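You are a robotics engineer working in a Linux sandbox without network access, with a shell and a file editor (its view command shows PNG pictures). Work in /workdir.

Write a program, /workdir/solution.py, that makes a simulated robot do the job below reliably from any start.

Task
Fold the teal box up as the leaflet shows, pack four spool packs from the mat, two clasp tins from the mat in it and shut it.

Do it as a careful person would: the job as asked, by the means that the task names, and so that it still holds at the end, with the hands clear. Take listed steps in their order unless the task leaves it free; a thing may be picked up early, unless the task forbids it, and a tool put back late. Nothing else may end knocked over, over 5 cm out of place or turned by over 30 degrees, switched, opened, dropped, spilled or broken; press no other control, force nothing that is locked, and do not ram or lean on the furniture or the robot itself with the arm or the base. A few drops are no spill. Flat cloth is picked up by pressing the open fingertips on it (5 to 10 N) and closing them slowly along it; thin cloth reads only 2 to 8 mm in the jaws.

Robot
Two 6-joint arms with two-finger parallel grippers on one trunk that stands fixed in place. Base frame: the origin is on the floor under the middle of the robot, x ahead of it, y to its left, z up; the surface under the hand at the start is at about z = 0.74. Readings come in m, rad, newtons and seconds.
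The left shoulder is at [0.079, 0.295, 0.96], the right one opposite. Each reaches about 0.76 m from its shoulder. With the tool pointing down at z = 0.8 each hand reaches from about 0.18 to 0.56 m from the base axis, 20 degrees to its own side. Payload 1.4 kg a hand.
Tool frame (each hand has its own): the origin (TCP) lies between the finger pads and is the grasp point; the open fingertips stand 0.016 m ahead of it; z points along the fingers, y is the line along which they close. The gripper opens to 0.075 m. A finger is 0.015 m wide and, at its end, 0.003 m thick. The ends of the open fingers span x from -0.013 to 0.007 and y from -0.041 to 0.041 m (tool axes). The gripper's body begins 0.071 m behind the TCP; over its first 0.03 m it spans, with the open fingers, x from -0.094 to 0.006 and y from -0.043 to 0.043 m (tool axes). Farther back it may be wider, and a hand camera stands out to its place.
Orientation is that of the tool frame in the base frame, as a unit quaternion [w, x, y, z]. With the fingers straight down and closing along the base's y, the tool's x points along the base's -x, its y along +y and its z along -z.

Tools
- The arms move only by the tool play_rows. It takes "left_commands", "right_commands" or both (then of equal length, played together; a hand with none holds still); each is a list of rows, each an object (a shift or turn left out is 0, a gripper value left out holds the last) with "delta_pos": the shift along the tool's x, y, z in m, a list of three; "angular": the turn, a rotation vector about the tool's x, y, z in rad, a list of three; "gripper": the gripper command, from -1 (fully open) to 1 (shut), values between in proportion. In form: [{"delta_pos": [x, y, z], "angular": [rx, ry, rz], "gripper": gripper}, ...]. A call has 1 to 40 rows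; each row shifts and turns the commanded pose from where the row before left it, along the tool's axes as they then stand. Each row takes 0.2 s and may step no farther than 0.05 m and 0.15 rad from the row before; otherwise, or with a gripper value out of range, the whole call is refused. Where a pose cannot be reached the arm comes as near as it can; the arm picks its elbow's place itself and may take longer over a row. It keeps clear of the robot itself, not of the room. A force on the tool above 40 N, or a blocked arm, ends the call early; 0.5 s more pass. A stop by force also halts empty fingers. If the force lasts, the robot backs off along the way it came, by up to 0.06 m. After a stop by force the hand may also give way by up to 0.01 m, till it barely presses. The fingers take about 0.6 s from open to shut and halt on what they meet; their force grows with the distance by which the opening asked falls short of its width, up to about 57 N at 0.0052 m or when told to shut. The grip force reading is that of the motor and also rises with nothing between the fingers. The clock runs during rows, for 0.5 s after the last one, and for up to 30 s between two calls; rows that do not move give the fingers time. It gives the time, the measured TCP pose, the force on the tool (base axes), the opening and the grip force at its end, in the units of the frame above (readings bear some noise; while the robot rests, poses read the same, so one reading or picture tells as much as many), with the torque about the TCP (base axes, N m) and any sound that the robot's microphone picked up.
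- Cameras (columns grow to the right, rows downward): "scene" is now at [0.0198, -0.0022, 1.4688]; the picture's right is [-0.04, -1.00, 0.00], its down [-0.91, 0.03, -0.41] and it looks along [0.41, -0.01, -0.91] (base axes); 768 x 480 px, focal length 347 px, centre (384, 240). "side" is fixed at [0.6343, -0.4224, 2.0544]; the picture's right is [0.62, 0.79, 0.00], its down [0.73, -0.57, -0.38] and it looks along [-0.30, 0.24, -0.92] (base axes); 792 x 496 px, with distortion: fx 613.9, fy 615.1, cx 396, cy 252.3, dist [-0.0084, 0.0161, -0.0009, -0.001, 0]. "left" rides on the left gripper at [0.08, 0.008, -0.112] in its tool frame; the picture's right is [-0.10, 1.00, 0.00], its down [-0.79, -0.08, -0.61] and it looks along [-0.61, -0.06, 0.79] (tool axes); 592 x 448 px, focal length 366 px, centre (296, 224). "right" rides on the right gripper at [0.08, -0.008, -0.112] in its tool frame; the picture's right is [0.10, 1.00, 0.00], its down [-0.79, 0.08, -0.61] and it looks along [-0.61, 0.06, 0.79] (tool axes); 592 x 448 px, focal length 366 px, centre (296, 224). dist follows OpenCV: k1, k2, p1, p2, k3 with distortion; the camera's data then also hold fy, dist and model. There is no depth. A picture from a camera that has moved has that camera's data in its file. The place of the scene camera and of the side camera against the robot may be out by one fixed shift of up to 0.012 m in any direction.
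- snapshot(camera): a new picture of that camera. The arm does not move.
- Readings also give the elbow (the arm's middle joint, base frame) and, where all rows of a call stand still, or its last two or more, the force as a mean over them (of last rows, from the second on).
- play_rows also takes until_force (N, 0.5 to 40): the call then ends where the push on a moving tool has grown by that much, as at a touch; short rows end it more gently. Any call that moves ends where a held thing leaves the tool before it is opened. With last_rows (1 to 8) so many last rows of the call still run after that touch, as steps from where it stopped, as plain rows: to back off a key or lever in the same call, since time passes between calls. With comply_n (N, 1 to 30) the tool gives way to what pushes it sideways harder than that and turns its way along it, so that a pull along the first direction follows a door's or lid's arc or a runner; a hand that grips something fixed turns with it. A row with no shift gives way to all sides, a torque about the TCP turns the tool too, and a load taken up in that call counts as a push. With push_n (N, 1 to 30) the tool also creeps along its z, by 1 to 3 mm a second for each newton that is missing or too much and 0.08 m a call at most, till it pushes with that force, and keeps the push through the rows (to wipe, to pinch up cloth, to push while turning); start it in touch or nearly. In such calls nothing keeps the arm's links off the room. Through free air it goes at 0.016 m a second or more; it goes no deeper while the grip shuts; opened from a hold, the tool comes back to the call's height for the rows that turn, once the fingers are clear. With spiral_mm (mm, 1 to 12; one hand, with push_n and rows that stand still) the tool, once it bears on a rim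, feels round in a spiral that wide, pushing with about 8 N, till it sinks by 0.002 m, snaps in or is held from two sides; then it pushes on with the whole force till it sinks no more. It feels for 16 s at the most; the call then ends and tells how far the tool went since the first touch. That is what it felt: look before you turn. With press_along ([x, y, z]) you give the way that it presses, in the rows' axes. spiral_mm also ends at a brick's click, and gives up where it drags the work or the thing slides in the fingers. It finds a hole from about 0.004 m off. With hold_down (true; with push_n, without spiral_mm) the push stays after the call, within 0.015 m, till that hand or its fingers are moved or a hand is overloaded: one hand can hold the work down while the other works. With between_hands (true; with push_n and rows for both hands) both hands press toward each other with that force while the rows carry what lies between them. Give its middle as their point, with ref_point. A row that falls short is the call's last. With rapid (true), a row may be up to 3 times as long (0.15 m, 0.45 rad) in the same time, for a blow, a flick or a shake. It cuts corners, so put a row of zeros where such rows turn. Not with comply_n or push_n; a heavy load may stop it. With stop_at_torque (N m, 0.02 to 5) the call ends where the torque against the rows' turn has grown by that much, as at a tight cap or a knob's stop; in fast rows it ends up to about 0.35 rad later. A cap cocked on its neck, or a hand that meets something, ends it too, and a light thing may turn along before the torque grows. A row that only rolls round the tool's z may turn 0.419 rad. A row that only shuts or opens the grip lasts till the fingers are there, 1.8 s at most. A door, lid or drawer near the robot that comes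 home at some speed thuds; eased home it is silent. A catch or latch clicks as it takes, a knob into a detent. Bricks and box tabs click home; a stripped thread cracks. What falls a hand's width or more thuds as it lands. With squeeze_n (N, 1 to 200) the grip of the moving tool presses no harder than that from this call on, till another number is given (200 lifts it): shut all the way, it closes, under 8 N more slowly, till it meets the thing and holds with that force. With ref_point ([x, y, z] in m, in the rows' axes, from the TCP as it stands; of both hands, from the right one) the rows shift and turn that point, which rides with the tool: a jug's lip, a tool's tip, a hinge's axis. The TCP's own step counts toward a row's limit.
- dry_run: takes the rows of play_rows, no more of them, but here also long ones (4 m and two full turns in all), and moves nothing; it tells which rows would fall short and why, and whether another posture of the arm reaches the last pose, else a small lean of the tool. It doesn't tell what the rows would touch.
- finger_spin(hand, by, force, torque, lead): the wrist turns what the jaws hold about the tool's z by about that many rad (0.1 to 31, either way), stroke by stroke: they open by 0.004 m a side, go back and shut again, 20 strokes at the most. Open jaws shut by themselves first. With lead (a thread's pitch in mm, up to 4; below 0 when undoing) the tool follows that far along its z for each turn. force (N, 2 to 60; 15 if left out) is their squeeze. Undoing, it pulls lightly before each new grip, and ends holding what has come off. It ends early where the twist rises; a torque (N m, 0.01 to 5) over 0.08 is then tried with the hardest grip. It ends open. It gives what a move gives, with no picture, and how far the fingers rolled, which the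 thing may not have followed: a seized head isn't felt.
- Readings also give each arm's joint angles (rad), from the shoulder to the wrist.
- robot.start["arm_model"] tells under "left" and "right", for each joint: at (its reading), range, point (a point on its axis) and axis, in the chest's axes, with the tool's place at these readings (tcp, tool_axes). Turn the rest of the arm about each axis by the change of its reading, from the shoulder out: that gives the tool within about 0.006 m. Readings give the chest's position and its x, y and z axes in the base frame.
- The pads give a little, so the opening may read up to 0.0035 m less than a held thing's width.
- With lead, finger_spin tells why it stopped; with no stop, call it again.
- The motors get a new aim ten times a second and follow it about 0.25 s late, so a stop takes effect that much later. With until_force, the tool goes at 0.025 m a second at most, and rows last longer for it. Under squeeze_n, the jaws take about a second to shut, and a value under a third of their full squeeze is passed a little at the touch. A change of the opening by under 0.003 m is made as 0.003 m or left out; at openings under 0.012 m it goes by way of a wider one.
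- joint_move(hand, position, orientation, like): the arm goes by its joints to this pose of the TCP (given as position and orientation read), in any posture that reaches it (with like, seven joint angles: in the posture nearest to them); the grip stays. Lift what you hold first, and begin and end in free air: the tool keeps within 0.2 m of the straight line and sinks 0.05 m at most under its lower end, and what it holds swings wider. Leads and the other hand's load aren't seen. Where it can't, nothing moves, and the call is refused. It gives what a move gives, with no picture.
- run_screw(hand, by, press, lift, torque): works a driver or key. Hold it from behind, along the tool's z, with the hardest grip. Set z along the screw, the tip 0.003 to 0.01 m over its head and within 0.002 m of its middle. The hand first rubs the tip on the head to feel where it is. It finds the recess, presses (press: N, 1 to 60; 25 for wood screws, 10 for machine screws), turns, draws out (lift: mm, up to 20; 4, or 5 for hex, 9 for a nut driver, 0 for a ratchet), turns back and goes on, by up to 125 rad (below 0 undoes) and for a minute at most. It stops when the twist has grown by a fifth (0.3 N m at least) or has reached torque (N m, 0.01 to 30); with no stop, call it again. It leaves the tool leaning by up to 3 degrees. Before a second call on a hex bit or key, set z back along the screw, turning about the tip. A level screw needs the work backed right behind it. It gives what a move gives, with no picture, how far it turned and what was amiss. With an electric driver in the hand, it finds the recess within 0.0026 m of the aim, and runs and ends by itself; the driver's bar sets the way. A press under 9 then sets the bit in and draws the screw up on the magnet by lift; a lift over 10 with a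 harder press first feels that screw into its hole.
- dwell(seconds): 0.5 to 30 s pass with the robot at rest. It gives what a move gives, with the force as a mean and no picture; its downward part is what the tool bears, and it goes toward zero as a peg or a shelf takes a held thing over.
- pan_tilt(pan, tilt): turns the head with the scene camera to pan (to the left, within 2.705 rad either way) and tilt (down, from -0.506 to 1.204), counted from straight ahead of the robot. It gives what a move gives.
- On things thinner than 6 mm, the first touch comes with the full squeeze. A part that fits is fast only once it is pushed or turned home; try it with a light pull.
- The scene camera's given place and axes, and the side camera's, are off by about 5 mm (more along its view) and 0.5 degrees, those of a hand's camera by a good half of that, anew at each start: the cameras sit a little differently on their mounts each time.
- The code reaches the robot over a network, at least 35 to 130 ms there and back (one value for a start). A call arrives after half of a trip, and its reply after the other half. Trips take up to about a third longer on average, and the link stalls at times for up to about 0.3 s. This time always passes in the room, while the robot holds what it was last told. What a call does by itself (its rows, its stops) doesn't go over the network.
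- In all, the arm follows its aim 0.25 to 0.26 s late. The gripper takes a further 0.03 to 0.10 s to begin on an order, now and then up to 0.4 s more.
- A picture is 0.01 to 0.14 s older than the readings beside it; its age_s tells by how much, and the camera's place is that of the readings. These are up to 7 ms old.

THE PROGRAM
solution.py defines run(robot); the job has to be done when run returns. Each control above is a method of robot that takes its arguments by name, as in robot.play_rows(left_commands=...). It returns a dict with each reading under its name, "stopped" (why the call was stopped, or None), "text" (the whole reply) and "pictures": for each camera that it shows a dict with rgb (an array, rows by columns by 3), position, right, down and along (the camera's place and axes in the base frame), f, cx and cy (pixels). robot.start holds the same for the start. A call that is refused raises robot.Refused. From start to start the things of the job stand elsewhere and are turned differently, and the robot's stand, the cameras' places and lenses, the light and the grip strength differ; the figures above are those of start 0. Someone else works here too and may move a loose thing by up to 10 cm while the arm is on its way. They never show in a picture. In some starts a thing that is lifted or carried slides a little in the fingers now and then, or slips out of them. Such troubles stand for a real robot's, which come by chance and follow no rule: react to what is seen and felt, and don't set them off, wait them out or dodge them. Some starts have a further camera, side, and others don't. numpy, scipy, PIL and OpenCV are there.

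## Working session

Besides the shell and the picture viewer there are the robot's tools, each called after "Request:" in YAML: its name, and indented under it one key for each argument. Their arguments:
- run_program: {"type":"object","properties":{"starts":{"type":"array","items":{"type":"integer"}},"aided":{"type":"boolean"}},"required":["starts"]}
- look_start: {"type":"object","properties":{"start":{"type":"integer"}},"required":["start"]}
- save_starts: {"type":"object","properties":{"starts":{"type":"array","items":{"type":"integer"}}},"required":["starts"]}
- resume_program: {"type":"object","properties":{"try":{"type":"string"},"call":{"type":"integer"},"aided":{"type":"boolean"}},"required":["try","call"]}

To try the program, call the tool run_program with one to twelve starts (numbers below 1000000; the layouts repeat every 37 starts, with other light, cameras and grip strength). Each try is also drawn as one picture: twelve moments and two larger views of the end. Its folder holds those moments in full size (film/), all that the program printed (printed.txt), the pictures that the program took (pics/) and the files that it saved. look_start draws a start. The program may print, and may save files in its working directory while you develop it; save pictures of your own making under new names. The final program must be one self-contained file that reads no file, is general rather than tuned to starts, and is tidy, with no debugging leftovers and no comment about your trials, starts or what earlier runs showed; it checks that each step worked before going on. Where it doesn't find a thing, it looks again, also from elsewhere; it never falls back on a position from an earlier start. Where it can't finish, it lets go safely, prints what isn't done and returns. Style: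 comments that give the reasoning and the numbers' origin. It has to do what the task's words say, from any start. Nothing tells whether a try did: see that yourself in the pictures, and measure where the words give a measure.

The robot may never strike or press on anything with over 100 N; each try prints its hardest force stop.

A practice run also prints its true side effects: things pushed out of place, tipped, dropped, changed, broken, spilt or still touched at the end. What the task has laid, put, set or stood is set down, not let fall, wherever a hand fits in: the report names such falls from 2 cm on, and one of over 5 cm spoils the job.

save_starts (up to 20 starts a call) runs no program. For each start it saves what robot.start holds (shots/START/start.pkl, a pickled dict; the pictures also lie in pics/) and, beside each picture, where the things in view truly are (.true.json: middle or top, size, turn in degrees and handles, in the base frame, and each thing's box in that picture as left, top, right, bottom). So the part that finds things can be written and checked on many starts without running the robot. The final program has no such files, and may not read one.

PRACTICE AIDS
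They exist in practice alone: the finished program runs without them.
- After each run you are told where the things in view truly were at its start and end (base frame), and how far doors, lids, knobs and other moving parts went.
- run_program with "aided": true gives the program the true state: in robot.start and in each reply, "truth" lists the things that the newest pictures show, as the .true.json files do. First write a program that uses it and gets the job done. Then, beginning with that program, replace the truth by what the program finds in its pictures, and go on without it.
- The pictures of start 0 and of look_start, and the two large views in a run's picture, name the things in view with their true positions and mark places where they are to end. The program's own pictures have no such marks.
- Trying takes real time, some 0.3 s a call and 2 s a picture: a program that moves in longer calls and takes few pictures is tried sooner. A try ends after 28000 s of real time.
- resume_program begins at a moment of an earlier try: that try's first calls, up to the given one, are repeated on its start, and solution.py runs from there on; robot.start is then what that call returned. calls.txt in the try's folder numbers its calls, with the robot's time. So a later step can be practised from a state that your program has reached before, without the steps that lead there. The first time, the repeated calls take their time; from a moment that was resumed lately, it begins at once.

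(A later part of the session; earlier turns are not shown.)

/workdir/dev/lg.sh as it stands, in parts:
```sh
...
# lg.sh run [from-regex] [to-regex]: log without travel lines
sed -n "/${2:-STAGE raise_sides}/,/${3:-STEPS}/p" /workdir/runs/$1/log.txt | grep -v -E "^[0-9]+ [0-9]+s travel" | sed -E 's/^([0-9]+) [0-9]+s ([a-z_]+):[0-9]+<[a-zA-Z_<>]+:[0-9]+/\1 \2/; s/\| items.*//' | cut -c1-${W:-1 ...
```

Request:
run_program:
  starts: [9,0,13,4]
  aided: true

```text
start 9: the program ran to its end; ended at 3170 s after 1349 calls; force stops 4, the hardest at 40 N; side effects: none; picture: runs/102_start9/film.png
truly, at the start (base frame, m): teal box middle [0.397, -0.143, 0.741], turned -173.0 degrees; spool pack middle [0.456, 0.171, 0.759], turned -85.0 degrees; teal box inside top [0.397, -0.145, 0.743], turned -173.0 degrees; spool pack middle [0.368, 0.173, 0.759], turned -96.0 degrees; spool pack middle [0.371, 0.267, 0.759], turned -87.0 degrees; spool pack middle [0.459, 0.265, 0.759], turned -93.0 degrees; clasp tin middle [0.544, 0.169, 0.756], turned -91.0 degrees; clasp tin middle [0.547, 0.263, 0.756], turned -91.0 degrees; teal box right front ear middle [0.262, -0.046, 0.741], turned to -0.0 degrees (shut 90.0, open 0.0); teal box wall top middle [0.38, -0.001, 0.741], turned to -0.0 degrees (shut 90.0, open 0.0); teal box front wall middle [0.384, -0.03, 0.741], turned to -0.0 degrees (shut 90.0, open 0.0); teal box inner wall middle [0.377, 0.028, 0.741], turned to -0.0 degrees (shut 90.0, open 0.0); teal box right side middle [0.275, -0.157, 0.741], turned to 0.0 degrees (shut 90.0, open 0.0); mat middle [0.457, 0.218, 0.742], turned -91.0 degrees; teal box right back ear middle [0.288, -0.269, 0.741], turned to 0.0 degrees (shut 90.0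, open 0.0); teal box left front ear middle [0.506, -0.017, 0.741], turned to -0.0 degrees (shut 90.0, open 0.0)
truly, at the end (base frame, m): teal box middle [0.287, -0.26, 0.741], turned -153.0 degrees; spool pack middle [0.35, -0.297, 0.757], turned 29.0 degrees; teal box inside top [0.288, -0.261, 0.743], turned -153.0 degrees; spool pack middle [0.278, -0.331, 0.757], turned 26.0 degrees; spool pack middle [0.254, -0.289, 0.757], turned -155.0 degrees; spool pack middle [0.459, 0.265, 0.759], turned -93.0 degrees; clasp tin middle [0.544, 0.169, 0.756], turned -91.0 degrees; clasp tin middle [0.547, 0.263, 0.756], turned -91.0 degrees; teal box right lid wing middle [0.29, -0.469, 0.838], turned to 87.9 degrees (shut 90.0, open 0.0); teal box lid flap middle [0.407, -0.493, 0.889], turned to 55.2 degrees (shut 90.0, open 0.0); teal box lid middle [0.377, -0.434, 0.82], turned to -0.5 degrees (shut 90.0, open 0.0); teal box right back ear middle [0.266, -0.365, 0.768], turned to 89.5 degrees (shut 90.0, open 0.0); teal box left lid wing middle [0.455, -0.384, 0.838], turned to 87.4 degrees (shut 90.0, open 0.0); teal box back wall middle [0.336, -0.356, 0.757], turned to 35.8 degrees (shut 90.0, open 0.0); teal box right side middle [0.202, -0.304, 0.768], turned to 90.7 degrees (shut 90.0, open 0.0); teal box left back ear middle [0.386, -0.305, 0.768], turned to 86.3 degrees (shut 90.0, open 0.0)
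truly, parts that move: teal box right front ear turns from 90 (shut) to 0 (open) degrees: -0 at the start, -27.8 to 155 on the way, 89.6 at the end; teal box wall top turns from 90 (shut) to 0 (open) degrees: -0 at the start, -0.3 to 97.5 on the way, 81.2 at the end; teal box front wall turns from 90 (shut) to 0 (open) degrees: -0 at the start, -1.5 to 90.5 on the way, 89.5 at the end; teal box inner wall turns from 90 (shut) to 0 (open) degrees: -0 at the start, -2.3 to 110.3 on the way, 98 at the end; teal box right side turns from 90 (shut) to 0 (open) degrees: 0 at the start, 0 to 148.1 on the way, 90.7 at the end; teal box right back ear turns from 90 (shut) to 0 (open) degrees: 0 at the start, -27.8 to 154.4 on the way, 89.5 at the end; teal box left front ear turns from 90 (shut) to 0 (open) degrees: -0 at the start, -35.2 to 154.4 on the way, 89.6 at the end; teal box right lid wing turns from 90 (shut) to 0 (open) degrees: 0 at the start, 0 to 151 on the way, 87.9 at the end
he spool pack is no longer where it was
1046 spool pack: the spool pack is no longer where it was
1055 spool pack: the spool pack is no longer where it was
1064 spool pack: the spool pack is no longer where it was
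1073 spool pack: the spool pack is no longer where it was
1082 spool pack: the spool pack is no longer where it was
1091 spool pack: the spool pack is no longer where it was
1100 spool pack: the spool pack is no longer where it was
1109 spool pack: the spool pack is no longer where it was
1118 spool pack: the spool pack is no longer where it was
1127 spool pack: the spool pack is no longer where it was
1136 spool pack: the spool pack is no longer where it was
1145 spool pack: the spool pack is no longer where it was
1154 spool pack: the spool pack is no longer where it was
1163 spool pack: the spool pack is no longer where it was
1172 spool pack: the spool pack is no longer where it was
1181 spool pack: the spool pack is no longer where it was
1190 spool pack: the spool pack is no longer where it was
1199 spool pack: the spool pack is no longer where it was
1208 spool pack: the spool pack is no longer where it was
1217 spool pack: the spool pack is no longer where it was
1226 spool pack: the spool pack is no longer where it was
1235 spool pack: the spool pack is no longer where it was
1244 spool pack: the spool pack is no longer where it was
1253 spool pack: the spool pack is no longer where it was
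1262 spool pack: the spool pack is no longer where it was
1271 spool pack: the spool pack is no longer where it was
1280 spool pack: the spool pack is no longer where it was
1289 spool pack: the spool pack is no longer where it was
1298 spool pack: the spool pack is no longer where it was
1307 spool pack: the spool pack is no longer where it was
1316 spool pack: the spool pack is no longer where it was
1325 spool pack: the spool pack is no longer where it was
1334 spool pack: the spool pack is no longer where it was
1343 spool pack: the spool pack is no longer where it was
1349 Not done: only 3 of the 6 items are packed.
d nW0 nW2 nW20 d fW8 fW24 fW88 c nW38 nW84 nW89 fW86 c nbe91 nfe91 ffe90 c fbe91 wt3 c wt31 FW-3 c FW7 FW8 FW10 FW10 c FW9 c iw-3 c FW50 c iw8 iw1 iw8 iw96 fl6 fl18 fl65 c ng0 ng3 ng22 fg12 fg29 fg88 c c ng88 BW33 il ir il ir il il il il il il il il il il il il il il il il il il il il il il il il il il il il il il il il il il il il | [293 -268 27] fW=94 nW=88 ffe=89 nfe=90 fbe=86 nbe=93 FW=91 wt=108 iw=77 BW=32 fl=56 fg=88 ng=88 4475s

start 0: the program ran to its end; ended at 141 s after 62 calls; force stops 0; side effects: none; picture: runs/102_start0/film.png
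truly, at the start (base frame, m): teal box middle [0.339, -0.163, 0.741], turned 158.0 degrees; spool pack middle [0.359, 0.207, 0.759], turned -101.0 degrees; teal box inside top [0.338, -0.165, 0.743], turned 158.0 degrees; spool pack middle [0.272, 0.22, 0.759], turned -95.0 degrees; spool pack middle [0.257, 0.127, 0.759], turned -104.0 degrees; spool pack middle [0.344, 0.114, 0.759], turned -93.0 degrees; clasp tin middle [0.431, 0.1, 0.756], turned -99.0 degrees; clasp tin middle [0.446, 0.193, 0.756], turned -99.0 degrees; teal box front wall middle [0.382, -0.059, 0.741], turned to -0.0 degrees (shut 90.0, open 0.0); teal box right side middle [0.225, -0.116, 0.741], turned to 0.0 degrees (shut 90.0, open 0.0); teal box right front ear middle [0.268, -0.013, 0.741], turned to -0.0 degrees (shut 90.0, open 0.0); teal box wall top middle [0.393, -0.031, 0.741], turned to -0.0 degrees (shut 90.0, open 0.0); teal box inner wall middle [0.404, -0.004, 0.741], turned to -0.0 degrees (shut 90.0, open 0.0); mat middle [0.352, 0.16, 0.742], turned -99.0 degrees; teal box back wall middle [0.296, -0.268, 0.741], turned to -0.0 degrees (shut 90.0, open 0.0); teal box right back ear middle [0.182, -0.221, 0.741], turned to 0.0 degrees (shut 90.0, open 0.0)
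truly, at the end (base frame, m): teal box middle [0.339, -0.163, 0.741], turned 158.0 degrees; spool pack middle [0.359, 0.207, 0.759], turned -101.0 degrees; teal box inside top [0.338, -0.165, 0.743], turned 158.0 degrees; spool pack middle [0.272, 0.22, 0.759], turned -95.0 degrees; spool pack middle [0.257, 0.127, 0.759], turned -104.0 degrees; spool pack middle [0.344, 0.114, 0.759], turned -93.0 degrees; clasp tin middle [0.431, 0.1, 0.756], turned -99.0 degrees; clasp tin middle [0.446, 0.193, 0.756], turned -99.0 degrees; teal box lid middle [0.254, -0.368, 0.741], turned to -0.0 degrees (shut 90.0, open 0.0); teal box lid flap middle [0.215, -0.464, 0.741], turned to 0.0 degrees (shut 90.0, open 0.0); teal box left lid wing middle [0.357, -0.414, 0.741], turned to 0.0 degrees (shut 90.0, open 0.0); teal box back wall middle [0.296, -0.268, 0.741], turned to -0.0 degrees (shut 90.0, open 0.0); teal box right lid wing middle [0.149, -0.328, 0.741], turned to 0.0 degrees (shut 90.0, open 0.0); teal box left back ear middle [0.41, -0.314, 0.741], turned to 0.0 degrees (shut 90.0, open 0.0); teal box right back ear middle [0.182, -0.221, 0.741], turned to 0.0 degrees (shut 90.0, open 0.0); teal box left side middle [0.453, -0.21, 0.741], turned to 0.0 degrees (shut 90.0, open 0.0)
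truly, parts that move: teal box front wall turns from 90 (shut) to 0 (open) degrees: -0 at the start, -0 to -0 on the way, -0 at the end; teal box right side turns from 90 (shut) to 0 (open) degrees: 0 at the start, 0 to 0 on the way, 0 at the end; teal box right front ear turns from 90 (shut) to 0 (open) degrees: -0 at the start, -0 to -0 on the way, -0 at the end; teal box wall top turns from 90 (shut) to 0 (open) degrees: -0 at the start, -0 to -0 on the way, -0 at the end; teal box inner wall turns from 90 (shut) to 0 (open) degrees: -0 at the start, -0 to -0 on the way, -0 at the end; teal box back wall turns from 90 (shut) to 0 (open) degrees: -0 at the start, -0 to -0 on the way, -0 at the end; teal box right back ear turns from 90 (shut) to 0 (open) degrees: 0 at the start, 0 to 0 on the way, 0 at the end; teal box lid flap turns from 90 (shut) to 0 (open) degrees: 0 at the start, 0 to 0 on the way, 0 at the end
62 Not done: right hand out of reach, approached as far as the arm can: row 23 (row 23: the arm would meet the ro
| [330 -159 -23]  187s

start 13: the program ran to its end; ended at 3720 s after 1506 calls; force stops 0; side effects: none; picture: runs/102_start13/film.png
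truly, at the start (base frame, m): teal box middle [0.489, -0.252, 0.741], turned 159.0 degrees; spool pack middle [0.607, 0.055, 0.759], turned 82.0 degrees; teal box inside top [0.489, -0.254, 0.743], turned 159.0 degrees; spool pack middle [0.54, 0.165, 0.759], turned 84.0 degrees; spool pack middle [0.626, 0.147, 0.759], turned 73.0 degrees; spool pack middle [0.52, 0.072, 0.759], turned 76.0 degrees; clasp tin middle [0.434, 0.09, 0.756], turned 78.0 degrees; clasp tin middle [0.453, 0.182, 0.756], turned 78.0 degrees; mat middle [0.53, 0.118, 0.742], turned 78.0 degrees; teal box right front ear middle [0.415, -0.103, 0.741], turned to -0.0 degrees (shut 90.0, open 0.0); teal box right side middle [0.375, -0.208, 0.741], turned to 0.0 degrees (shut 90.0, open 0.0); teal box right back ear middle [0.334, -0.313, 0.741], turned to 0.0 degrees (shut 90.0, open 0.0); teal box front wall middle [0.53, -0.146, 0.741], turned to -0.0 degrees (shut 90.0, open 0.0); teal box inner wall middle [0.552, -0.091, 0.741], turned to -0.0 degrees (shut 90.0, open 0.0); teal box wall top middle [0.541, -0.119, 0.741], turned to -0.0 degrees (shut 90.0, open 0.0); teal box back wall middle [0.448, -0.358, 0.741], turned to -0.0 degrees (shut 90.0, open 0.0)
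truly, at the end (base frame, m): teal box middle [0.42, -0.163, 0.742], turned -157.0 degrees; spool pack middle [0.607, 0.055, 0.759], turned 82.0 degrees; teal box inside top [0.421, -0.164, 0.743], turned -157.0 degrees; spool pack middle [0.54, 0.165, 0.759], turned 84.0 degrees; spool pack middle [0.626, 0.147, 0.759], turned 73.0 degrees; spool pack middle [0.521, 0.072, 0.759], turned 78.0 degrees; clasp tin middle [0.433, 0.089, 0.756], turned 82.0 degrees; clasp tin middle [0.453, 0.182, 0.756], turned 78.0 degrees; teal box right lid wing middle [0.402, -0.413, 0.742], turned to 0.1 degrees (shut 90.0, open 0.0); teal box right back ear middle [0.389, -0.267, 0.77], turned to 87.2 degrees (shut 90.0, open 0.0); teal box right side middle [0.33, -0.2, 0.768], turned to 86.9 degrees (shut 90.0, open 0.0); teal box lid middle [0.505, -0.367, 0.741], turned to 0.1 degrees (shut 90.0, open 0.0); teal box lid flap middle [0.545, -0.463, 0.742], turned to 0.1 degrees (shut 90.0, open 0.0); teal box back wall middle [0.463, -0.267, 0.742], turned to -0.2 degrees (shut 90.0, open 0.0)
truly, parts that move: teal box right front ear turns from 90 (shut) to 0 (open) degrees: -0 at the start, -27.8 to 153.3 on the way, 73.2 at the end; teal box right side turns from 90 (shut) to 0 (open) degrees: 0 at the start, 0 to 148.3 on the way, 86.9 at the end; teal box right back ear turns from 90 (shut) to 0 (open) degrees: 0 at the start, -28 to 153.8 on the way, 87.2 at the end; teal box front wall turns from 90 (shut) to 0 (open) degrees: -0 at the start, -1.5 to 23.2 on the way, 4.4 at the end; teal box inner wall turns from 90 (shut) to 0 (open) degrees: -0 at the start, -5 to 13.5 on the way, -1.3 at the end; teal box wall top turns from 90 (shut) to 0 (open) degrees: -0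 at the start, -0.2 to 83.8 on the way, 24 at the end; teal box back wall turns from 90 (shut) to 0 (open) degrees: -0 at the start, -2.4 to 0.3 on the way, -0.2 at the end; teal box right lid wing turns from 90 (shut) to 0 (open) degrees: 0 at the start, 0 to 0.1 on the way, 0.1 at the end
249 wall top: left hand out of reach, approached as far as the arm can: row 1 (row 1: the arm would meet the other
1495 inner wall: left hand out of reach, approached as far as the arm can: row 1 (row 1: the arm would meet the oth
1506 Not done: the front wall is not locked.
nW20 nW64 c nW87 c fW6 fW22 fW87 fbe90 nfe90 c nbe91 ffe89 wt8 wt32 c FW1 FW4 FW4 c iw-4 FW6 FW6 FW6 c FW5 c iw-0 c FW5 FW5 c c iw-4 c FW5 c FW5 c c iw-7 c FW5 c iw-0 c FW4 c iw-11 c FW2 FW3 c FW3 FW3 c c c iw3 c wt26 c FW3 c FW3 FW3 c FW3 FW3 c iw-13 c iw-10 | [408 -151 23] fW=84 nW=87 ffe=86 nfe=73 fbe=87 nbe=87 FW=3 wt=32 iw=-10 5498s

start 4: the program ran to its end; ended at 2637 s after 1053 calls; force stops 1, the hardest at 55 N; side effects: order box roll is still touched; picture: runs/102_start4/film.png
truly, at the start (base frame, m): teal box middle [0.399, -0.215, 0.741], turned -170.0 degrees; spool pack middle [0.41, 0.11, 0.759], turned -88.0 degrees; teal box inside top [0.399, -0.216, 0.743], turned -170.0 degrees; spool pack middle [0.328, 0.21, 0.759], turned -90.0 degrees; spool pack middle [0.416, 0.204, 0.759], turned -96.0 degrees; spool pack middle [0.322, 0.116, 0.759], turned -99.0 degrees; clasp tin middle [0.497, 0.105, 0.756], turned -94.0 degrees; clasp tin middle [0.503, 0.198, 0.756], turned -94.0 degrees; teal box right front ear middle [0.257, -0.126, 0.741], turned to -0.0 degrees (shut 90.0, open 0.0); teal box inner wall middle [0.368, -0.045, 0.741], turned to -0.0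 degrees (shut 90.0, open 0.0); teal box wall top middle [0.373, -0.074, 0.741], turned to -0.0 degrees (shut 90.0, open 0.0); teal box front wall middle [0.378, -0.103, 0.741], turned to -0.0 degrees (shut 90.0, open 0.0); teal box right side middle [0.277, -0.237, 0.741], turned to 0.0 degrees (shut 90.0, open 0.0); teal box left front ear middle [0.5, -0.082, 0.741], turned to -0.0 degrees (shut 90.0, open 0.0); mat middle [0.413, 0.157, 0.742], turned -94.0 degrees; teal box left side middle [0.52, -0.193, 0.741], turned to 0.0 degrees (shut 90.0, open 0.0)
truly, at the end (base frame, m): teal box middle [0.282, -0.283, 0.742], turned -149.0 degrees; spool pack middle [0.344, -0.311, 0.758], turned -149.0 degrees; teal box inside top [0.283, -0.284, 0.743], turned -149.0 degrees; spool pack middle [0.278, -0.357, 0.758], turned -149.0 degrees; spool pack middle [0.322, -0.272, 0.758], turned -150.0 degrees; spool pack middle [0.248, -0.312, 0.757], turned -149.0 degrees; clasp tin middle [0.298, -0.232, 0.755], turned 157.0 degrees; clasp tin middle [0.503, 0.198, 0.756], turned -94.0 degrees; teal box right lid wing middle [0.3, -0.492, 0.837], turned to 86.6 degrees (shut 90.0, open 0.0); teal box lid flap middle [0.42, -0.509, 0.886], turned to 53.0 degrees (shut 90.0, open 0.0); teal box lid middle [0.384, -0.451, 0.818], turned to -1.4 degrees (shut 90.0, open 0.0); teal box right back ear middle [0.268, -0.391, 0.768], turned to 85.7 degrees (shut 90.0, open 0.0); teal box right side middle [0.199, -0.333, 0.768], turned to 89.1 degrees (shut 90.0, open 0.0); teal box back wall middle [0.338, -0.375, 0.757], turned to 35.7 degrees (shut 90.0, open 0.0); teal box left lid wing middle [0.459, -0.395, 0.837], turned to 86.5 degrees (shut 90.0, open 0.0); teal box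 left back ear middle [0.383, -0.319, 0.768], turned to 89.3 degrees (shut 90.0, open 0.0)
truly, parts that move: teal box right front ear turns from 90 (shut) to 0 (open) degrees: -0 at the start, -13.3 to 154.4 on the way, 89.6 at the end; teal box inner wall turns from 90 (shut) to 0 (open) degrees: -0 at the start, -1.1 to 99 on the way, 91.4 at the end; teal box wall top turns from 90 (shut) to 0 (open) degrees: -0 at the start, -0.4 to 98.6 on the way, 87.8 at the end; teal box front wall turns from 90 (shut) to 0 (open) degrees: -0 at the start, -1.5 to 90.5 on the way, 89.5 at the end; teal box right side turns from 90 (shut) to 0 (open) degrees: 0 at the start, 0 to 144 on the way, 89.1 at the end; teal box left front ear turns from 90 (shut) to 0 (open) degrees: -0 at the start, -34.3 to 154.7 on the way, 89.6 at the end; teal box left side turns from 90 (shut) to 0 (open) degrees: 0 at the start, 0 to 149.7 on the way, 90 at the end; teal box right lid wing turns from 90 (shut) to 0 (open) degrees: 0 at the start, 0 to 150 on the way, 86.6 at the end
and on something outside); the commanded pose is
311 wall top: stopped in row 2 (left hand): the arm was blocked (hand on something outside); the commanded pose is
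694 spool pack: the spool pack is no longer where it was
759 clasp tin: the clasp tin is no longer where it was
768 clasp tin: the clasp tin is no longer where it was
777 clasp tin: the clasp tin is no longer where it was
786 clasp tin: the clasp tin is no longer where it was
795 clasp tin: the clasp tin is no longer where it was
804 clasp tin: the clasp tin is no longer where it was
813 clasp tin: the clasp tin is no longer where it was
822 clasp tin: the clasp tin is no longer where it was
831 clasp tin: the clasp tin is no longer where it was
840 clasp tin: the clasp tin is no longer where it was
849 clasp tin: the clasp tin is no longer where it was
858 clasp tin: the clasp tin is no longer where it was
867 clasp tin: the clasp tin is no longer where it was
876 clasp tin: the clasp tin is no longer where it was
885 clasp tin: the clasp tin is no longer where it was
894 clasp tin: the clasp tin is no longer where it was
903 clasp tin: the clasp tin is no longer where it was
912 clasp tin: the clasp tin is no longer where it was
921 clasp tin: the clasp tin is no longer where it was
930 clasp tin: the clasp tin is no longer where it was
939 clasp tin: the clasp tin is no longer where it was
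948 clasp tin: the clasp tin is no longer where it was
957 clasp tin: the clasp tin is no longer where it was
966 clasp tin: the clasp tin is no longer where it was
975 clasp tin: the clasp tin is no longer where it was
984 clasp tin: the clasp tin is no longer where it was
993 clasp tin: the clasp tin is no longer where it was
1002 clasp tin: the clasp tin is no longer where it was
1011 clasp tin: the clasp tin is no longer where it was
1020 clasp tin: the clasp tin is no longer where it was
1029 clasp tin: the clasp tin is no longer where it was
1038 clasp tin: the clasp tin is no longer where it was
1047 clasp tin: the clasp tin is no longer where it was
1053 Not done: only 5 of the 6 items are packed.
fW6 nW7 fW18 fW86 nW23 nW67 c nW81 nW81 nW83 fW90 nbe89 fbe91 c nfe91 c ffe91 wt10 wt11 wt30 c FW-0 FW51 c iw7 iw96 fl5 fl16 fl30 fl65 ng9 ng23 fg7 fl63 fg22 fl63 fg88 fl61 c ng89 BW33 ir ir il ir il ir il il il il il il il il il il il il il il il il il il il il il il il il il il il il il il il il il il | [281 -270 31] fW=91 nW=90 ffe=87 nfe=92 fbe=89 nbe=87 FW=92 wt=91 iw=92 BW=32 fl=52 fg=87 ng=88 4032s
```

```bash
cd /workdir && tail -5 runs/102_start0/log.txt | cut -c1-400; grep -E "^CAL" runs/102_*/log.txt; for s in 9 13 4; do grep -E "STAGE|LOOK" runs/102_start$s/log.txt | awk '/STAGE/{printf "%s ", $2; print last} /LOOK/{last=$1" "$NF}' | tr '\n' ';'; echo; done
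```

```text
56 136s back_off:1013<run:2301 R(23 -215 130) e(0 1 0) g30.1/0 F(1 -1 -0) [339 -163 -22] 
59 139s back_off:1013<run:2301 R(19 -218 134) e(-0 1 -0) g30.1/0 F(1 0 -1) [339 -163 -22] 
62 141s back_off:1013<run:2301 R(19 -219 134) e(0 0 0) g30.1/0 F(0 -1 0) [339 -163 -22] 
PRINT Not done: right hand out of reach, approached as far as the arm can: row 23 (row 23: the arm would meet the robot's body; short by 0.009 m and 0.07 rad).
STEPS
runs/102_start0/log.txt:CAL left True [ 0.5 -1.   0.5  0.2 -0.1  2.8] [-6.3  0.4 -1.7]
runs/102_start13/log.txt:CAL left True [-0.2 -1.9 -0.3  0.9  3.8  3.3] [-15.6  -1.   -7.9]
runs/102_start13/log.txt:CAL right True [ 0.4 -1.1 -0.6 -3.   1.1  5.7] [-26.6   2.4  -2.6]
runs/102_start4/log.txt:CAL left True [ 1.4  0.2 -0.3  4.3 -2.1 -0.8] [14.8 14.4 -1. ]
runs/102_start4/log.txt:CAL right True [-0.9 -1.3  0.4  3.9  1.2 -1.1] [17.5 16.8 -4.8]
runs/102_start9/log.txt:CAL left True [ 1.3 -0.8 -0.6  0.3 -2.  -5.6] [-4.7 -3.6 -1.7]
runs/102_start9/log.txt:CAL right True [ 0.6 -1.3  0.5 -6.4  0.4 -2.9] [-20.5 -10.4   2.6]
survey ;calibrate ;raise_sides 74 3s/251s;fold_ears 214 8s/817s;lock_front 300 17s/1227s;crease_lid 800 16s/2901s;raise_back 946 6s/3406s;pack 963 15s/3483s;
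survey ;calibrate ;raise_sides 75 2s/257s;fold_ears 158 10s/622s;lock_front 235 14s/1004s;
survey ;calibrate ;raise_sides 74 2s/240s;fold_ears 190 9s/766s;lock_front 276 17s/1147s;crease_lid 493 19s/1879s;raise_back 645 7s/2441s;pack 662 20s/2530s;
```

```bash
cd /workdir && grep -E "STEP|LOOK|PRINT|!" runs/102_start9/log.txt | sed -E 's/\| items.*//' | cut -c1-200 | head -130
```

```text
39 LOOK [399 -150 7]  | err [0 0 0]  
74 LOOK [399 -150 7]  | err [-0 0 -0]  
STEP drag m=5.73 s=1.13 r+1,0 [418 -390 7] 
84 LOOK [412 -362 17]  | err [2 -1 1]  
STEP near wall m=1.47 s=1.01 r-1,-12 nW=16
90    ! stopped in row 2 (right hand): the force on the tool passed its limit at 40 N (the readings are from after the stop); the commanded pose is now the measured one None
PRINT near wall: stopped in row 2 (right hand): the force on the tool passed its limit at 40 N (the readings are from after the stop); the commanded pose is now the measured one
98 LOOK [414 -363 17]  | err [3 -0 1]  
STEP near wall m=1.27 s=0.94 r+1,0 nW=16
109 LOOK [410 -364 17] nW=2 | err [2 -1 1] nW=-2 
STEP near wall m=1.41 s=0.60 r-1,-12 nW=18
120 LOOK [420 -363 17] nW=20 | err [3 -1 1] nW=-2 
STEP drag m=2.04 s=1.00 r+1,0 [313 -390 17] 
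130 LOOK [327 -399 19] nW=20 | err [1 -2 -0] nW=-2 
STEP far wall m=2.69 s=1.09 r-1,-12 fW=16
141 LOOK [328 -399 19] fW=8 nW=20 | err [2 -2 1]  
STEP far wall m=2.65 s=1.09 r-1,-12 fW=24
152 LOOK [330 -400 18] fW=24 nW=20 | err [2 -1 0]  
STEP far wall m=3.79 s=1.15 r-1,0 fW=89 ffe=-8 fbe=-8
163 LOOK [343 -402 19] fW=88 nW=20 ffe=-17 fbe=-18 | err [2 -1 0] nW=-2 ffe=-2 fbe=-2 
STEP carry m=3.98 s=1.15 r-1,0 [343 -440 64] 
172 LOOK [345 -445 64] fW=85 nW=15 ffe=-11 fbe=-13 | err [3 -2 1] fW=-2 nW=-7 ffe=4 fbe=2 
STEP near wall m=2.17 s=1.15 r+1,0 nW=31
183 LOOK [344 -444 64] fW=84 nW=38 ffe=-11 fbe=-13 | err [3 -2 -0] fW=-2 nW=3 ffe=4 fbe=2 
STEP near wall m=2.28 s=1.15 r+1,0 nW=89 nfe=-8 nbe=-8
194 LOOK [345 -447 63] fW=83 nW=84 ffe=-9 fbe=-13 nbe=-3 | err [2 -3 0] fW=-2 nW=2 ffe=6 nfe=2 fbe=2 nbe=-2 
STEP near wall m=3.02 s=1.15 r+1,0 nW=89 nfe=-8 nbe=-8
204 LOOK [342 -452 62] fW=79 nW=89 ffe=-14 nfe=-12 fbe=-12 nbe=-14 | err [3 -1 0] fbe=3 nbe=-2 
STEP far wall m=4.43 s=1.15 r-1,0 fW=89 ffe=-8 fbe=-8
214 LOOK [346 -448 63] fW=86 nW=87 ffe=-13 nfe=-12 fbe=-13 nbe=-11 | err [2 -2 1] fW=-2 nW=2 ffe=2 fbe=2 nbe=-2 
STEP carry m=3.11 s=1.15 r+1,0 [418 -265 16] 
223 LOOK [420 -265 16] fW=88 nW=86 ffe=-16 nfe=-12 fbe=-17 nbe=-8 | err [2 -0 0] nW=-2 fbe=-2 
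STEP near back ear m=2.15 s=1.11 r-1,0/l+1,0 nbe=90
240 LOOK [420 -265 17] fW=88 nW=85 ffe=-17 nfe=-12 fbe=-17 nbe=91 | err [2 -1 0] ffe=-2 fbe=-2 
STEP near front ear m=2.48 s=1.03 r-1,20/l+1,0 nfe=90
257 LOOK [420 -265 17] fW=88 nW=86 ffe=-17 nfe=91 fbe=-17 nbe=92 | err [2 0 1] ffe=-2 fbe=-2 
STEP far front ear m=0.74 s=0.69 r+1,0/l+1,0 ffe=90
274 LOOK [421 -265 17] fW=87 nW=86 ffe=90 nfe=90 fbe=-17 nbe=92 | err [2 -1 1] fbe=-2 
STEP carry m=2.07 s=1.15 r+1,0 [403 -215 0] 
283 LOOK [406 -214 0] fW=87 nW=87 ffe=90 nfe=90 fbe=-17 nbe=91 | err [1 0 0] fbe=-2 
STEP far back ear m=1.86 s=1.11 r+1,0/l+1,0 fbe=90
300 LOOK [406 -214 0] fW=89 nW=87 ffe=90 nfe=90 fbe=91 nbe=91 | err [1 0 0]  
STEP wall top m=1.07 s=0.85 r-1,8/l-1,0 wt=28
312    ! stopped in row 2 (left hand): the arm was blocked (hand on something outside); the commanded pose is now the measured one None
PRINT wall top: stopped in row 2 (left hand): the arm was blocked (hand on something outside); the commanded pose is now the measured one
323 LOOK [406 -216 -0] fW=89 nW=87 ffe=90 nfe=90 fbe=91 nbe=91 wt=3 | err [1 0 0] wt=2 iw=-2 
STEP carry m=2.05 s=1.15 r+1,0 [403 -265 16] 
332 LOOK [402 -268 15] fW=89 nW=87 ffe=90 nfe=90 fbe=91 nbe=92 wt=3 | err [2 -0 0] nbe=2 wt=2 iw=-2 
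STEP wall top m=2.24 s=1.15 r-1,20/l-1,0 wt=28
352 LOOK [402 -266 15] fW=90 nW=87 ffe=90 nfe=89 fbe=90 nbe=91 FW=-4 wt=31 iw=-4 | err [2 -0 -0] fW=2 nW=-2 FW=-4 wt=6 iw=-3 
STEP front wall m=1.36 s=0.85 l-1,8/r-1,12 FW=52 wt=56 iw=5
361    ! stopped in row 10 (left hand): the force on the tool passed its limit at 40 N (the readings are from after the stop); the commanded pose is now the measured one None
PRINT front wall: stopped in row 10 (left hand): the force on the tool passed its limit at 40 N (the readings are from after the stop); the commanded pose is now the measured one
372 LOOK [407 -271 15] fW=89 nW=87 ffe=90 nfe=89 fbe=91 nbe=93 FW=-3 wt=34 iw=-6 | err [2 -1 1] nfe=-2 nbe=2 FW=-3 wt=8 iw=-6 
STEP carry m=3.61 s=1.15 r+1,0 [433 -265 0] 
381 LOOK [432 -265 0] fW=89 nW=87 ffe=89 nfe=89 fbe=91 nbe=92 FW=-3 wt=32 iw=-5 | err [3 0 0] nbe=2 FW=-3 wt=6 iw=-5 
STEP front wall m=2.32 s=1.15 l-1,20/r-1,24 FW=52 wt=56 iw=5
393    ! stopped in row 5 (left hand): the held thing left the tool; the commanded pose is now the measured one None
407 LOOK [436 -275 -1] fW=89 nW=87 ffe=90 nfe=88 fbe=91 nbe=91 FW=7 wt=34 iw=-2 | err [2 -0 -0] FW=-3 wt=4 iw=-2 
STEP front wall m=2.28 s=1.15 l-1,20/r-1,24 FW=52 wt=56 iw=5
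419    ! stopped in row 4 (left hand): the held thing left the tool; the commanded pose is now the measured one None
433 LOOK [437 -275 -1] fW=89 nW=87 ffe=89 nfe=87 fbe=91 nbe=92 FW=8 wt=38 iw=-6 | err [2 -0 -0] fW=2 nbe=2 FW=-3 wt=8 iw=-5 
STEP front wall m=2.29 s=0.85 l-1,20/r-1,24 FW=52 wt=56 iw=5
444    ! stopped in row 7 (right hand): the force on the tool passed its limit at 40 N (the readings are from after the stop); the commanded pose is now the measured one None
PRINT front wall: stopped in row 7 (right hand): the force on the tool passed its limit at 40 N (the readings are from after the stop); the commanded pose is now the measured one
455 LOOK [442 -281 -1] fW=89 nW=87 ffe=89 nfe=87 fbe=91 nbe=91 FW=10 wt=36 iw=-2 | err [3 0 -0] FW=-3 wt=6 iw=-2 
STEP front wall m=2.21 s=0.85 l-1,20/r-1,24 FW=52 wt=56 iw=5
467    ! stopped in row 5 (left hand): the held thing left the tool; the commanded pose is now the measured one None
481 LOOK [443 -284 -1] fW=89 nW=87 ffe=89 nfe=87 fbe=91 nbe=91 FW=10 wt=31 iw=2 | err [2 0 0] FW=-3 iw=3 
STEP carry m=2.29 s=1.15 r+1,0 [448 -215 0] 
490 LOOK [448 -217 -0] fW=89 nW=87 ffe=89 nfe=87 fbe=91 nbe=91 FW=9 wt=30 iw=2 | err [1 0 1] FW=-3 iw=3 
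STEP front wall m=2.07 s=1.15 l-1,20/r-1,24 FW=52 wt=56 iw=5
502    ! stopped in row 5 (left hand): the held thing left the tool; the commanded pose is now the measured one None
516 LOOK [450 -224 -1] fW=89 nW=87 ffe=89 nfe=87 fbe=91 nbe=91 FW=9 wt=37 iw=-5 | err [2 0 0] FW=-3 wt=7 iw=-4 
STEP carry m=5.38 s=1.15 r-1,0 [403 -165 0] 
525 LOOK [407 -163 -0] fW=88 nW=87 ffe=89 nfe=87 fbe=90 nbe=91 FW=9 wt=37 iw=-5 | err [1 -0 -0] FW=-4 wt=7 iw=-4 
STEP inner wall m=2.22 s=1.15 l-1,20/r-1,24 FW=90 wt=84 iw=96
573 LOOK [409 -133 -1] fW=88 nW=87 ffe=90 nfe=88 fbe=90 nbe=90 FW=6 wt=25 iw=-3 | err [1 0 -0] FW=-2 wt=2 iw=-2 
STEP carry m=5.22 s=1.15 r-1,0 [403 -240 -8] 
582 LOOK [405 -242 -8] fW=89 nW=87 ffe=89 nfe=87 fbe=91 nbe=90 FW=6 wt=27 iw=-3 | err [2 -0 -0] FW=-2 wt=3 iw=-2 
STEP front wall m=2.32 s=1.15 l-1,20/r-1,24 FW=52 wt=56 iw=5
607 LOOK [406 -242 -8] fW=89 nW=87 ffe=88 nfe=87 fbe=90 nbe=90 FW=50 wt=63 iw=-3 | err [1 -0 -0] nfe=-2 wt=10 iw=-13 
STEP carry m=4.62 s=1.15 r-1,0 [433 -115 0] 
616 LOOK [435 -118 -1] fW=89 nW=87 ffe=89 nfe=88 fbe=91 nbe=90 FW=49 wt=63 iw=-3 | err [1 0 0] wt=10 iw=-13 
STEP inner wall m=2.22 s=1.15 l-1,20/r-1,24 FW=90 wt=84 iw=96
636    ! stopped in row 1 (left hand): the held thing left the tool; the commanded pose is now the measured one None
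640    ! stopped in row 3 (left hand): the held thing left the tool; the commanded pose is now the measured one None
666 LOOK [441 -119 -1] fW=90 nW=89 ffe=89 nfe=90 fbe=90 nbe=89 FW=89 wt=87 iw=8 | err [1 0 1] wt=18 iw=-100 
STEP inner wall m=2.68 s=1.15 l-1,20/r-1,24 FW=90 wt=84 iw=96
714 LOOK [448 -113 -2] fW=89 nW=90 ffe=89 nfe=89 fbe=90 nbe=89 FW=90 wt=91 | err [1 1 -0] wt=22 iw=-108 
STEP inner wall m=2.68 s=0.85 l-1,20/r-1,24 FW=90 wt=84 iw=96
762 LOOK [452 -111 -3] fW=89 nW=89 ffe=89 nfe=89 fbe=90 nbe=89 FW=90 wt=87 iw=8 | err [1 0 0] wt=10 iw=-93 
STEP inner wall m=2.68 s=0.85 l-1,20/r-1,24 FW=90 wt=84 iw=96
791    ! None click, click
800 LOOK [457 -112 -3] fW=89 nW=90 ffe=89 nfe=89 fbe=90 nbe=89 FW=90 wt=83 iw=96 | err [1 1 0] wt=2 iw=-2 
STEP flap m=3.27 s=1.15 r+1,0 fl=16
811 LOOK [458 -110 -3] fW=89 nW=90 ffe=89 nfe=89 fbe=90 nbe=89 FW=89 wt=83 iw=96 fl=6 | err [1 1 0] wt=2 iw=-2 
STEP flap m=3.26 s=1.15 r+1,0 fl=22
822 LOOK [459 -104 -3] fW=90 nW=90 ffe=89 nfe=89 fbe=90 nbe=89 FW=89 wt=83 iw=96 fl=18 | err [1 -0 0] wt=2 iw=-2 
STEP flap m=3.26 s=1.15 r+1,0 fl=66
833 LOOK [466 -103 -5] fW=90 nW=90 ffe=89 nfe=89 fbe=90 nbe=89 FW=90 wt=85 iw=96 fl=65 | err [1 -0 0] wt=4 iw=-2 
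STEP carry m=3.20 s=1.15 r-1,0 [463 -90 -16] 
842 LOOK [464 -95 -16] fW=89 nW=90 ffe=89 nfe=90 fbe=90 nbe=89 FW=89 wt=85 iw=96 fl=65 | err [1 0 -0] fbe=2 wt=4 iw=-2 
STEP near wing m=1.09 s=1.01 r+1,0 ng=16
848    ! stopped in row 2 (right hand): the force on the tool passed its limit at 40 N (the readings are from after the stop); the commanded pose is now the measured one None
PRINT near wing: stopped in row 2 (right hand): the force on the tool passed its limit at 40 N (the readings are from after the stop); the commanded pose is now the measured one
856 LOOK [463 -94 -16] fW=89 nW=90 ffe=89 nfe=90 fbe=90 nbe=88 FW=89 wt=86 iw=96 fl=64 | err [1 -0 -0] fbe=2 wt=5 iw=-3 
STEP near wing m=0.93 s=0.83 r-1,0 ng=16
867 LOOK [461 -94 -16] fW=90 nW=90 ffe=89 nfe=90 fbe=90 nbe=89 FW=89 wt=86 iw=95 fl=64 ng=3 | err [1 0 -0] fbe=2 wt=5 iw=-3 ng=-2 
STEP near wing m=1.17 s=0.81 r-1,15 ng=19
878 LOOK [458 -94 -17] fW=90 nW=90 ffe=89 nfe=90 fbe=90 nbe=89 FW=89 wt=86 iw=95 fl=64 ng=22 | err [1 0 0] fbe=2 wt=5 iw=-3 
STEP far wing m=1.68 s=0.60 r+1,-12 fg=16
889 LOOK [458 -92 -17] fW=90 nW=90 ffe=89 nfe=90 fbe=90 nbe=88 FW=89 wt=86 iw=94 fl=64 fg=12 ng=23 | err [0 -0 -0] fbe=2 wt=5 iw=-4 
STEP far wing m=1.66 s=0.81 r+1,-12 fg=28
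900 LOOK [459 -94 -16] fW=90 nW=90 ffe=89 nfe=90 fbe=90 nbe=89 FW=89 wt=86 iw=94 fl=64 fg=29 ng=22 | err [1 -0 -0] fbe=2 wt=5 iw=-5 
STEP far wing m=2.52 s=1.15 r+1,0 fg=89
911 LOOK [477 -98 -17] fW=89 nW=90 ffe=89 nfe=90 fbe=90 nbe=88 FW=90 wt=86 iw=94 fl=64 fg=88 ng=23 | err [1 0 -0] wt=5 iw=-4 
STEP carry m=0.63 s=0.63 r-1,0 [283 -265 32] 
PRINT carry: right hand out of reach, approached as far as the arm can: row 26 (row 26: the arm would meet the robot's body; short by 0.018 m and 0.052 rad)
926 LOOK [320 -246 24] fW=91 nW=89 ffe=89 nfe=90 fbe=88 nbe=92 FW=92 wt=86 iw=94 fl=65 fg=89 ng=20 | err [2 -1 0] fW=2 nW=-2 nbe=4 FW=3 wt=5 iw=-4 fl=2 fg=2 ng=-3 
STEP carry m=3.30 s=1.15 r+1,0 [283 -265 32] 
935 LOOK [289 -262 31] fW=93 nW=90 ffe=89 nfe=90 fbe=88 nbe=91 FW=92 wt=86 iw=94 fl=64 fg=90 ng=20 | err [2 -2 0] fW=3 nbe=3 FW=3 wt=5 iw=-4 fg=2 ng=-3 
STEP near wing m=1.63 s=0.94 r+1,30 ng=89
946 LOOK [290 -266 29] fW=93 nW=89 ffe=89 nfe=90 fbe=88 nbe=91 FW=91 wt=87 iw=94 fl=64 fg=90 ng=88 | err [2 -2 0] fW=3 nbe=3 FW=2 wt=6 iw=-4 fg=3 
STEP back wall m=1.57 s=0.96 r+1,22/l+1,0 BW=35 fl=64
963 LOOK [290 -267 29] fW=93 nW=89 ffe=89 nfe=90 fbe=90 nbe=93 FW=91 wt=87 iw=94 BW=33 fl=56 fg=87 ng=88 | err [3 -2 1] fW=3 nW=-2 nbe=3 FW=2 wt=5 iw=-4 BW=-4 
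977 LOOK [290 -267 29] fW=93 nW=89 ffe=89 nfe=90 fbe=90 nbe=93 FW=91 wt=87 iw=94 BW=32 fl=56 fg=87 ng=88 | err [3 -2 1] fW=3 nW=-2 nbe=3 FW=2 wt=5 iw=-4 BW=-4 
991 LOOK [294 -268 27] fW=94 nW=88 ffe=89 nfe=90 fbe=86 nbe=94 FW=92 wt=87 iw=94 BW=32 fl=56 fg=88 ng=87 | err [4 -1 0] fW=4 nW=-3 nbe=4 FW=3 wt=5 iw=-4 BW=-4 
1005 LOOK [294 -268 27] fW=94 nW=88 ffe=89 nfe=90 fbe=86 nbe=94 FW=91 wt=87 iw=94 BW=32 fl=56 fg=88 ng=88 | err [4 -1 0] fW=4 nW=-3 nbe=4 FW=2 wt=5 iw=-4 BW=-4 
1019 LOOK [294 -268 27] fW=95 nW=88 ffe=89 nfe=90 fbe=86 nbe=95 FW=92 wt=87 iw=94 BW=32 fl=56 fg=88 ng=87 | err [4 -1 0] fW=4 nW=-3 nbe=5 FW=2 wt=6 iw=-4 BW=-4 
```

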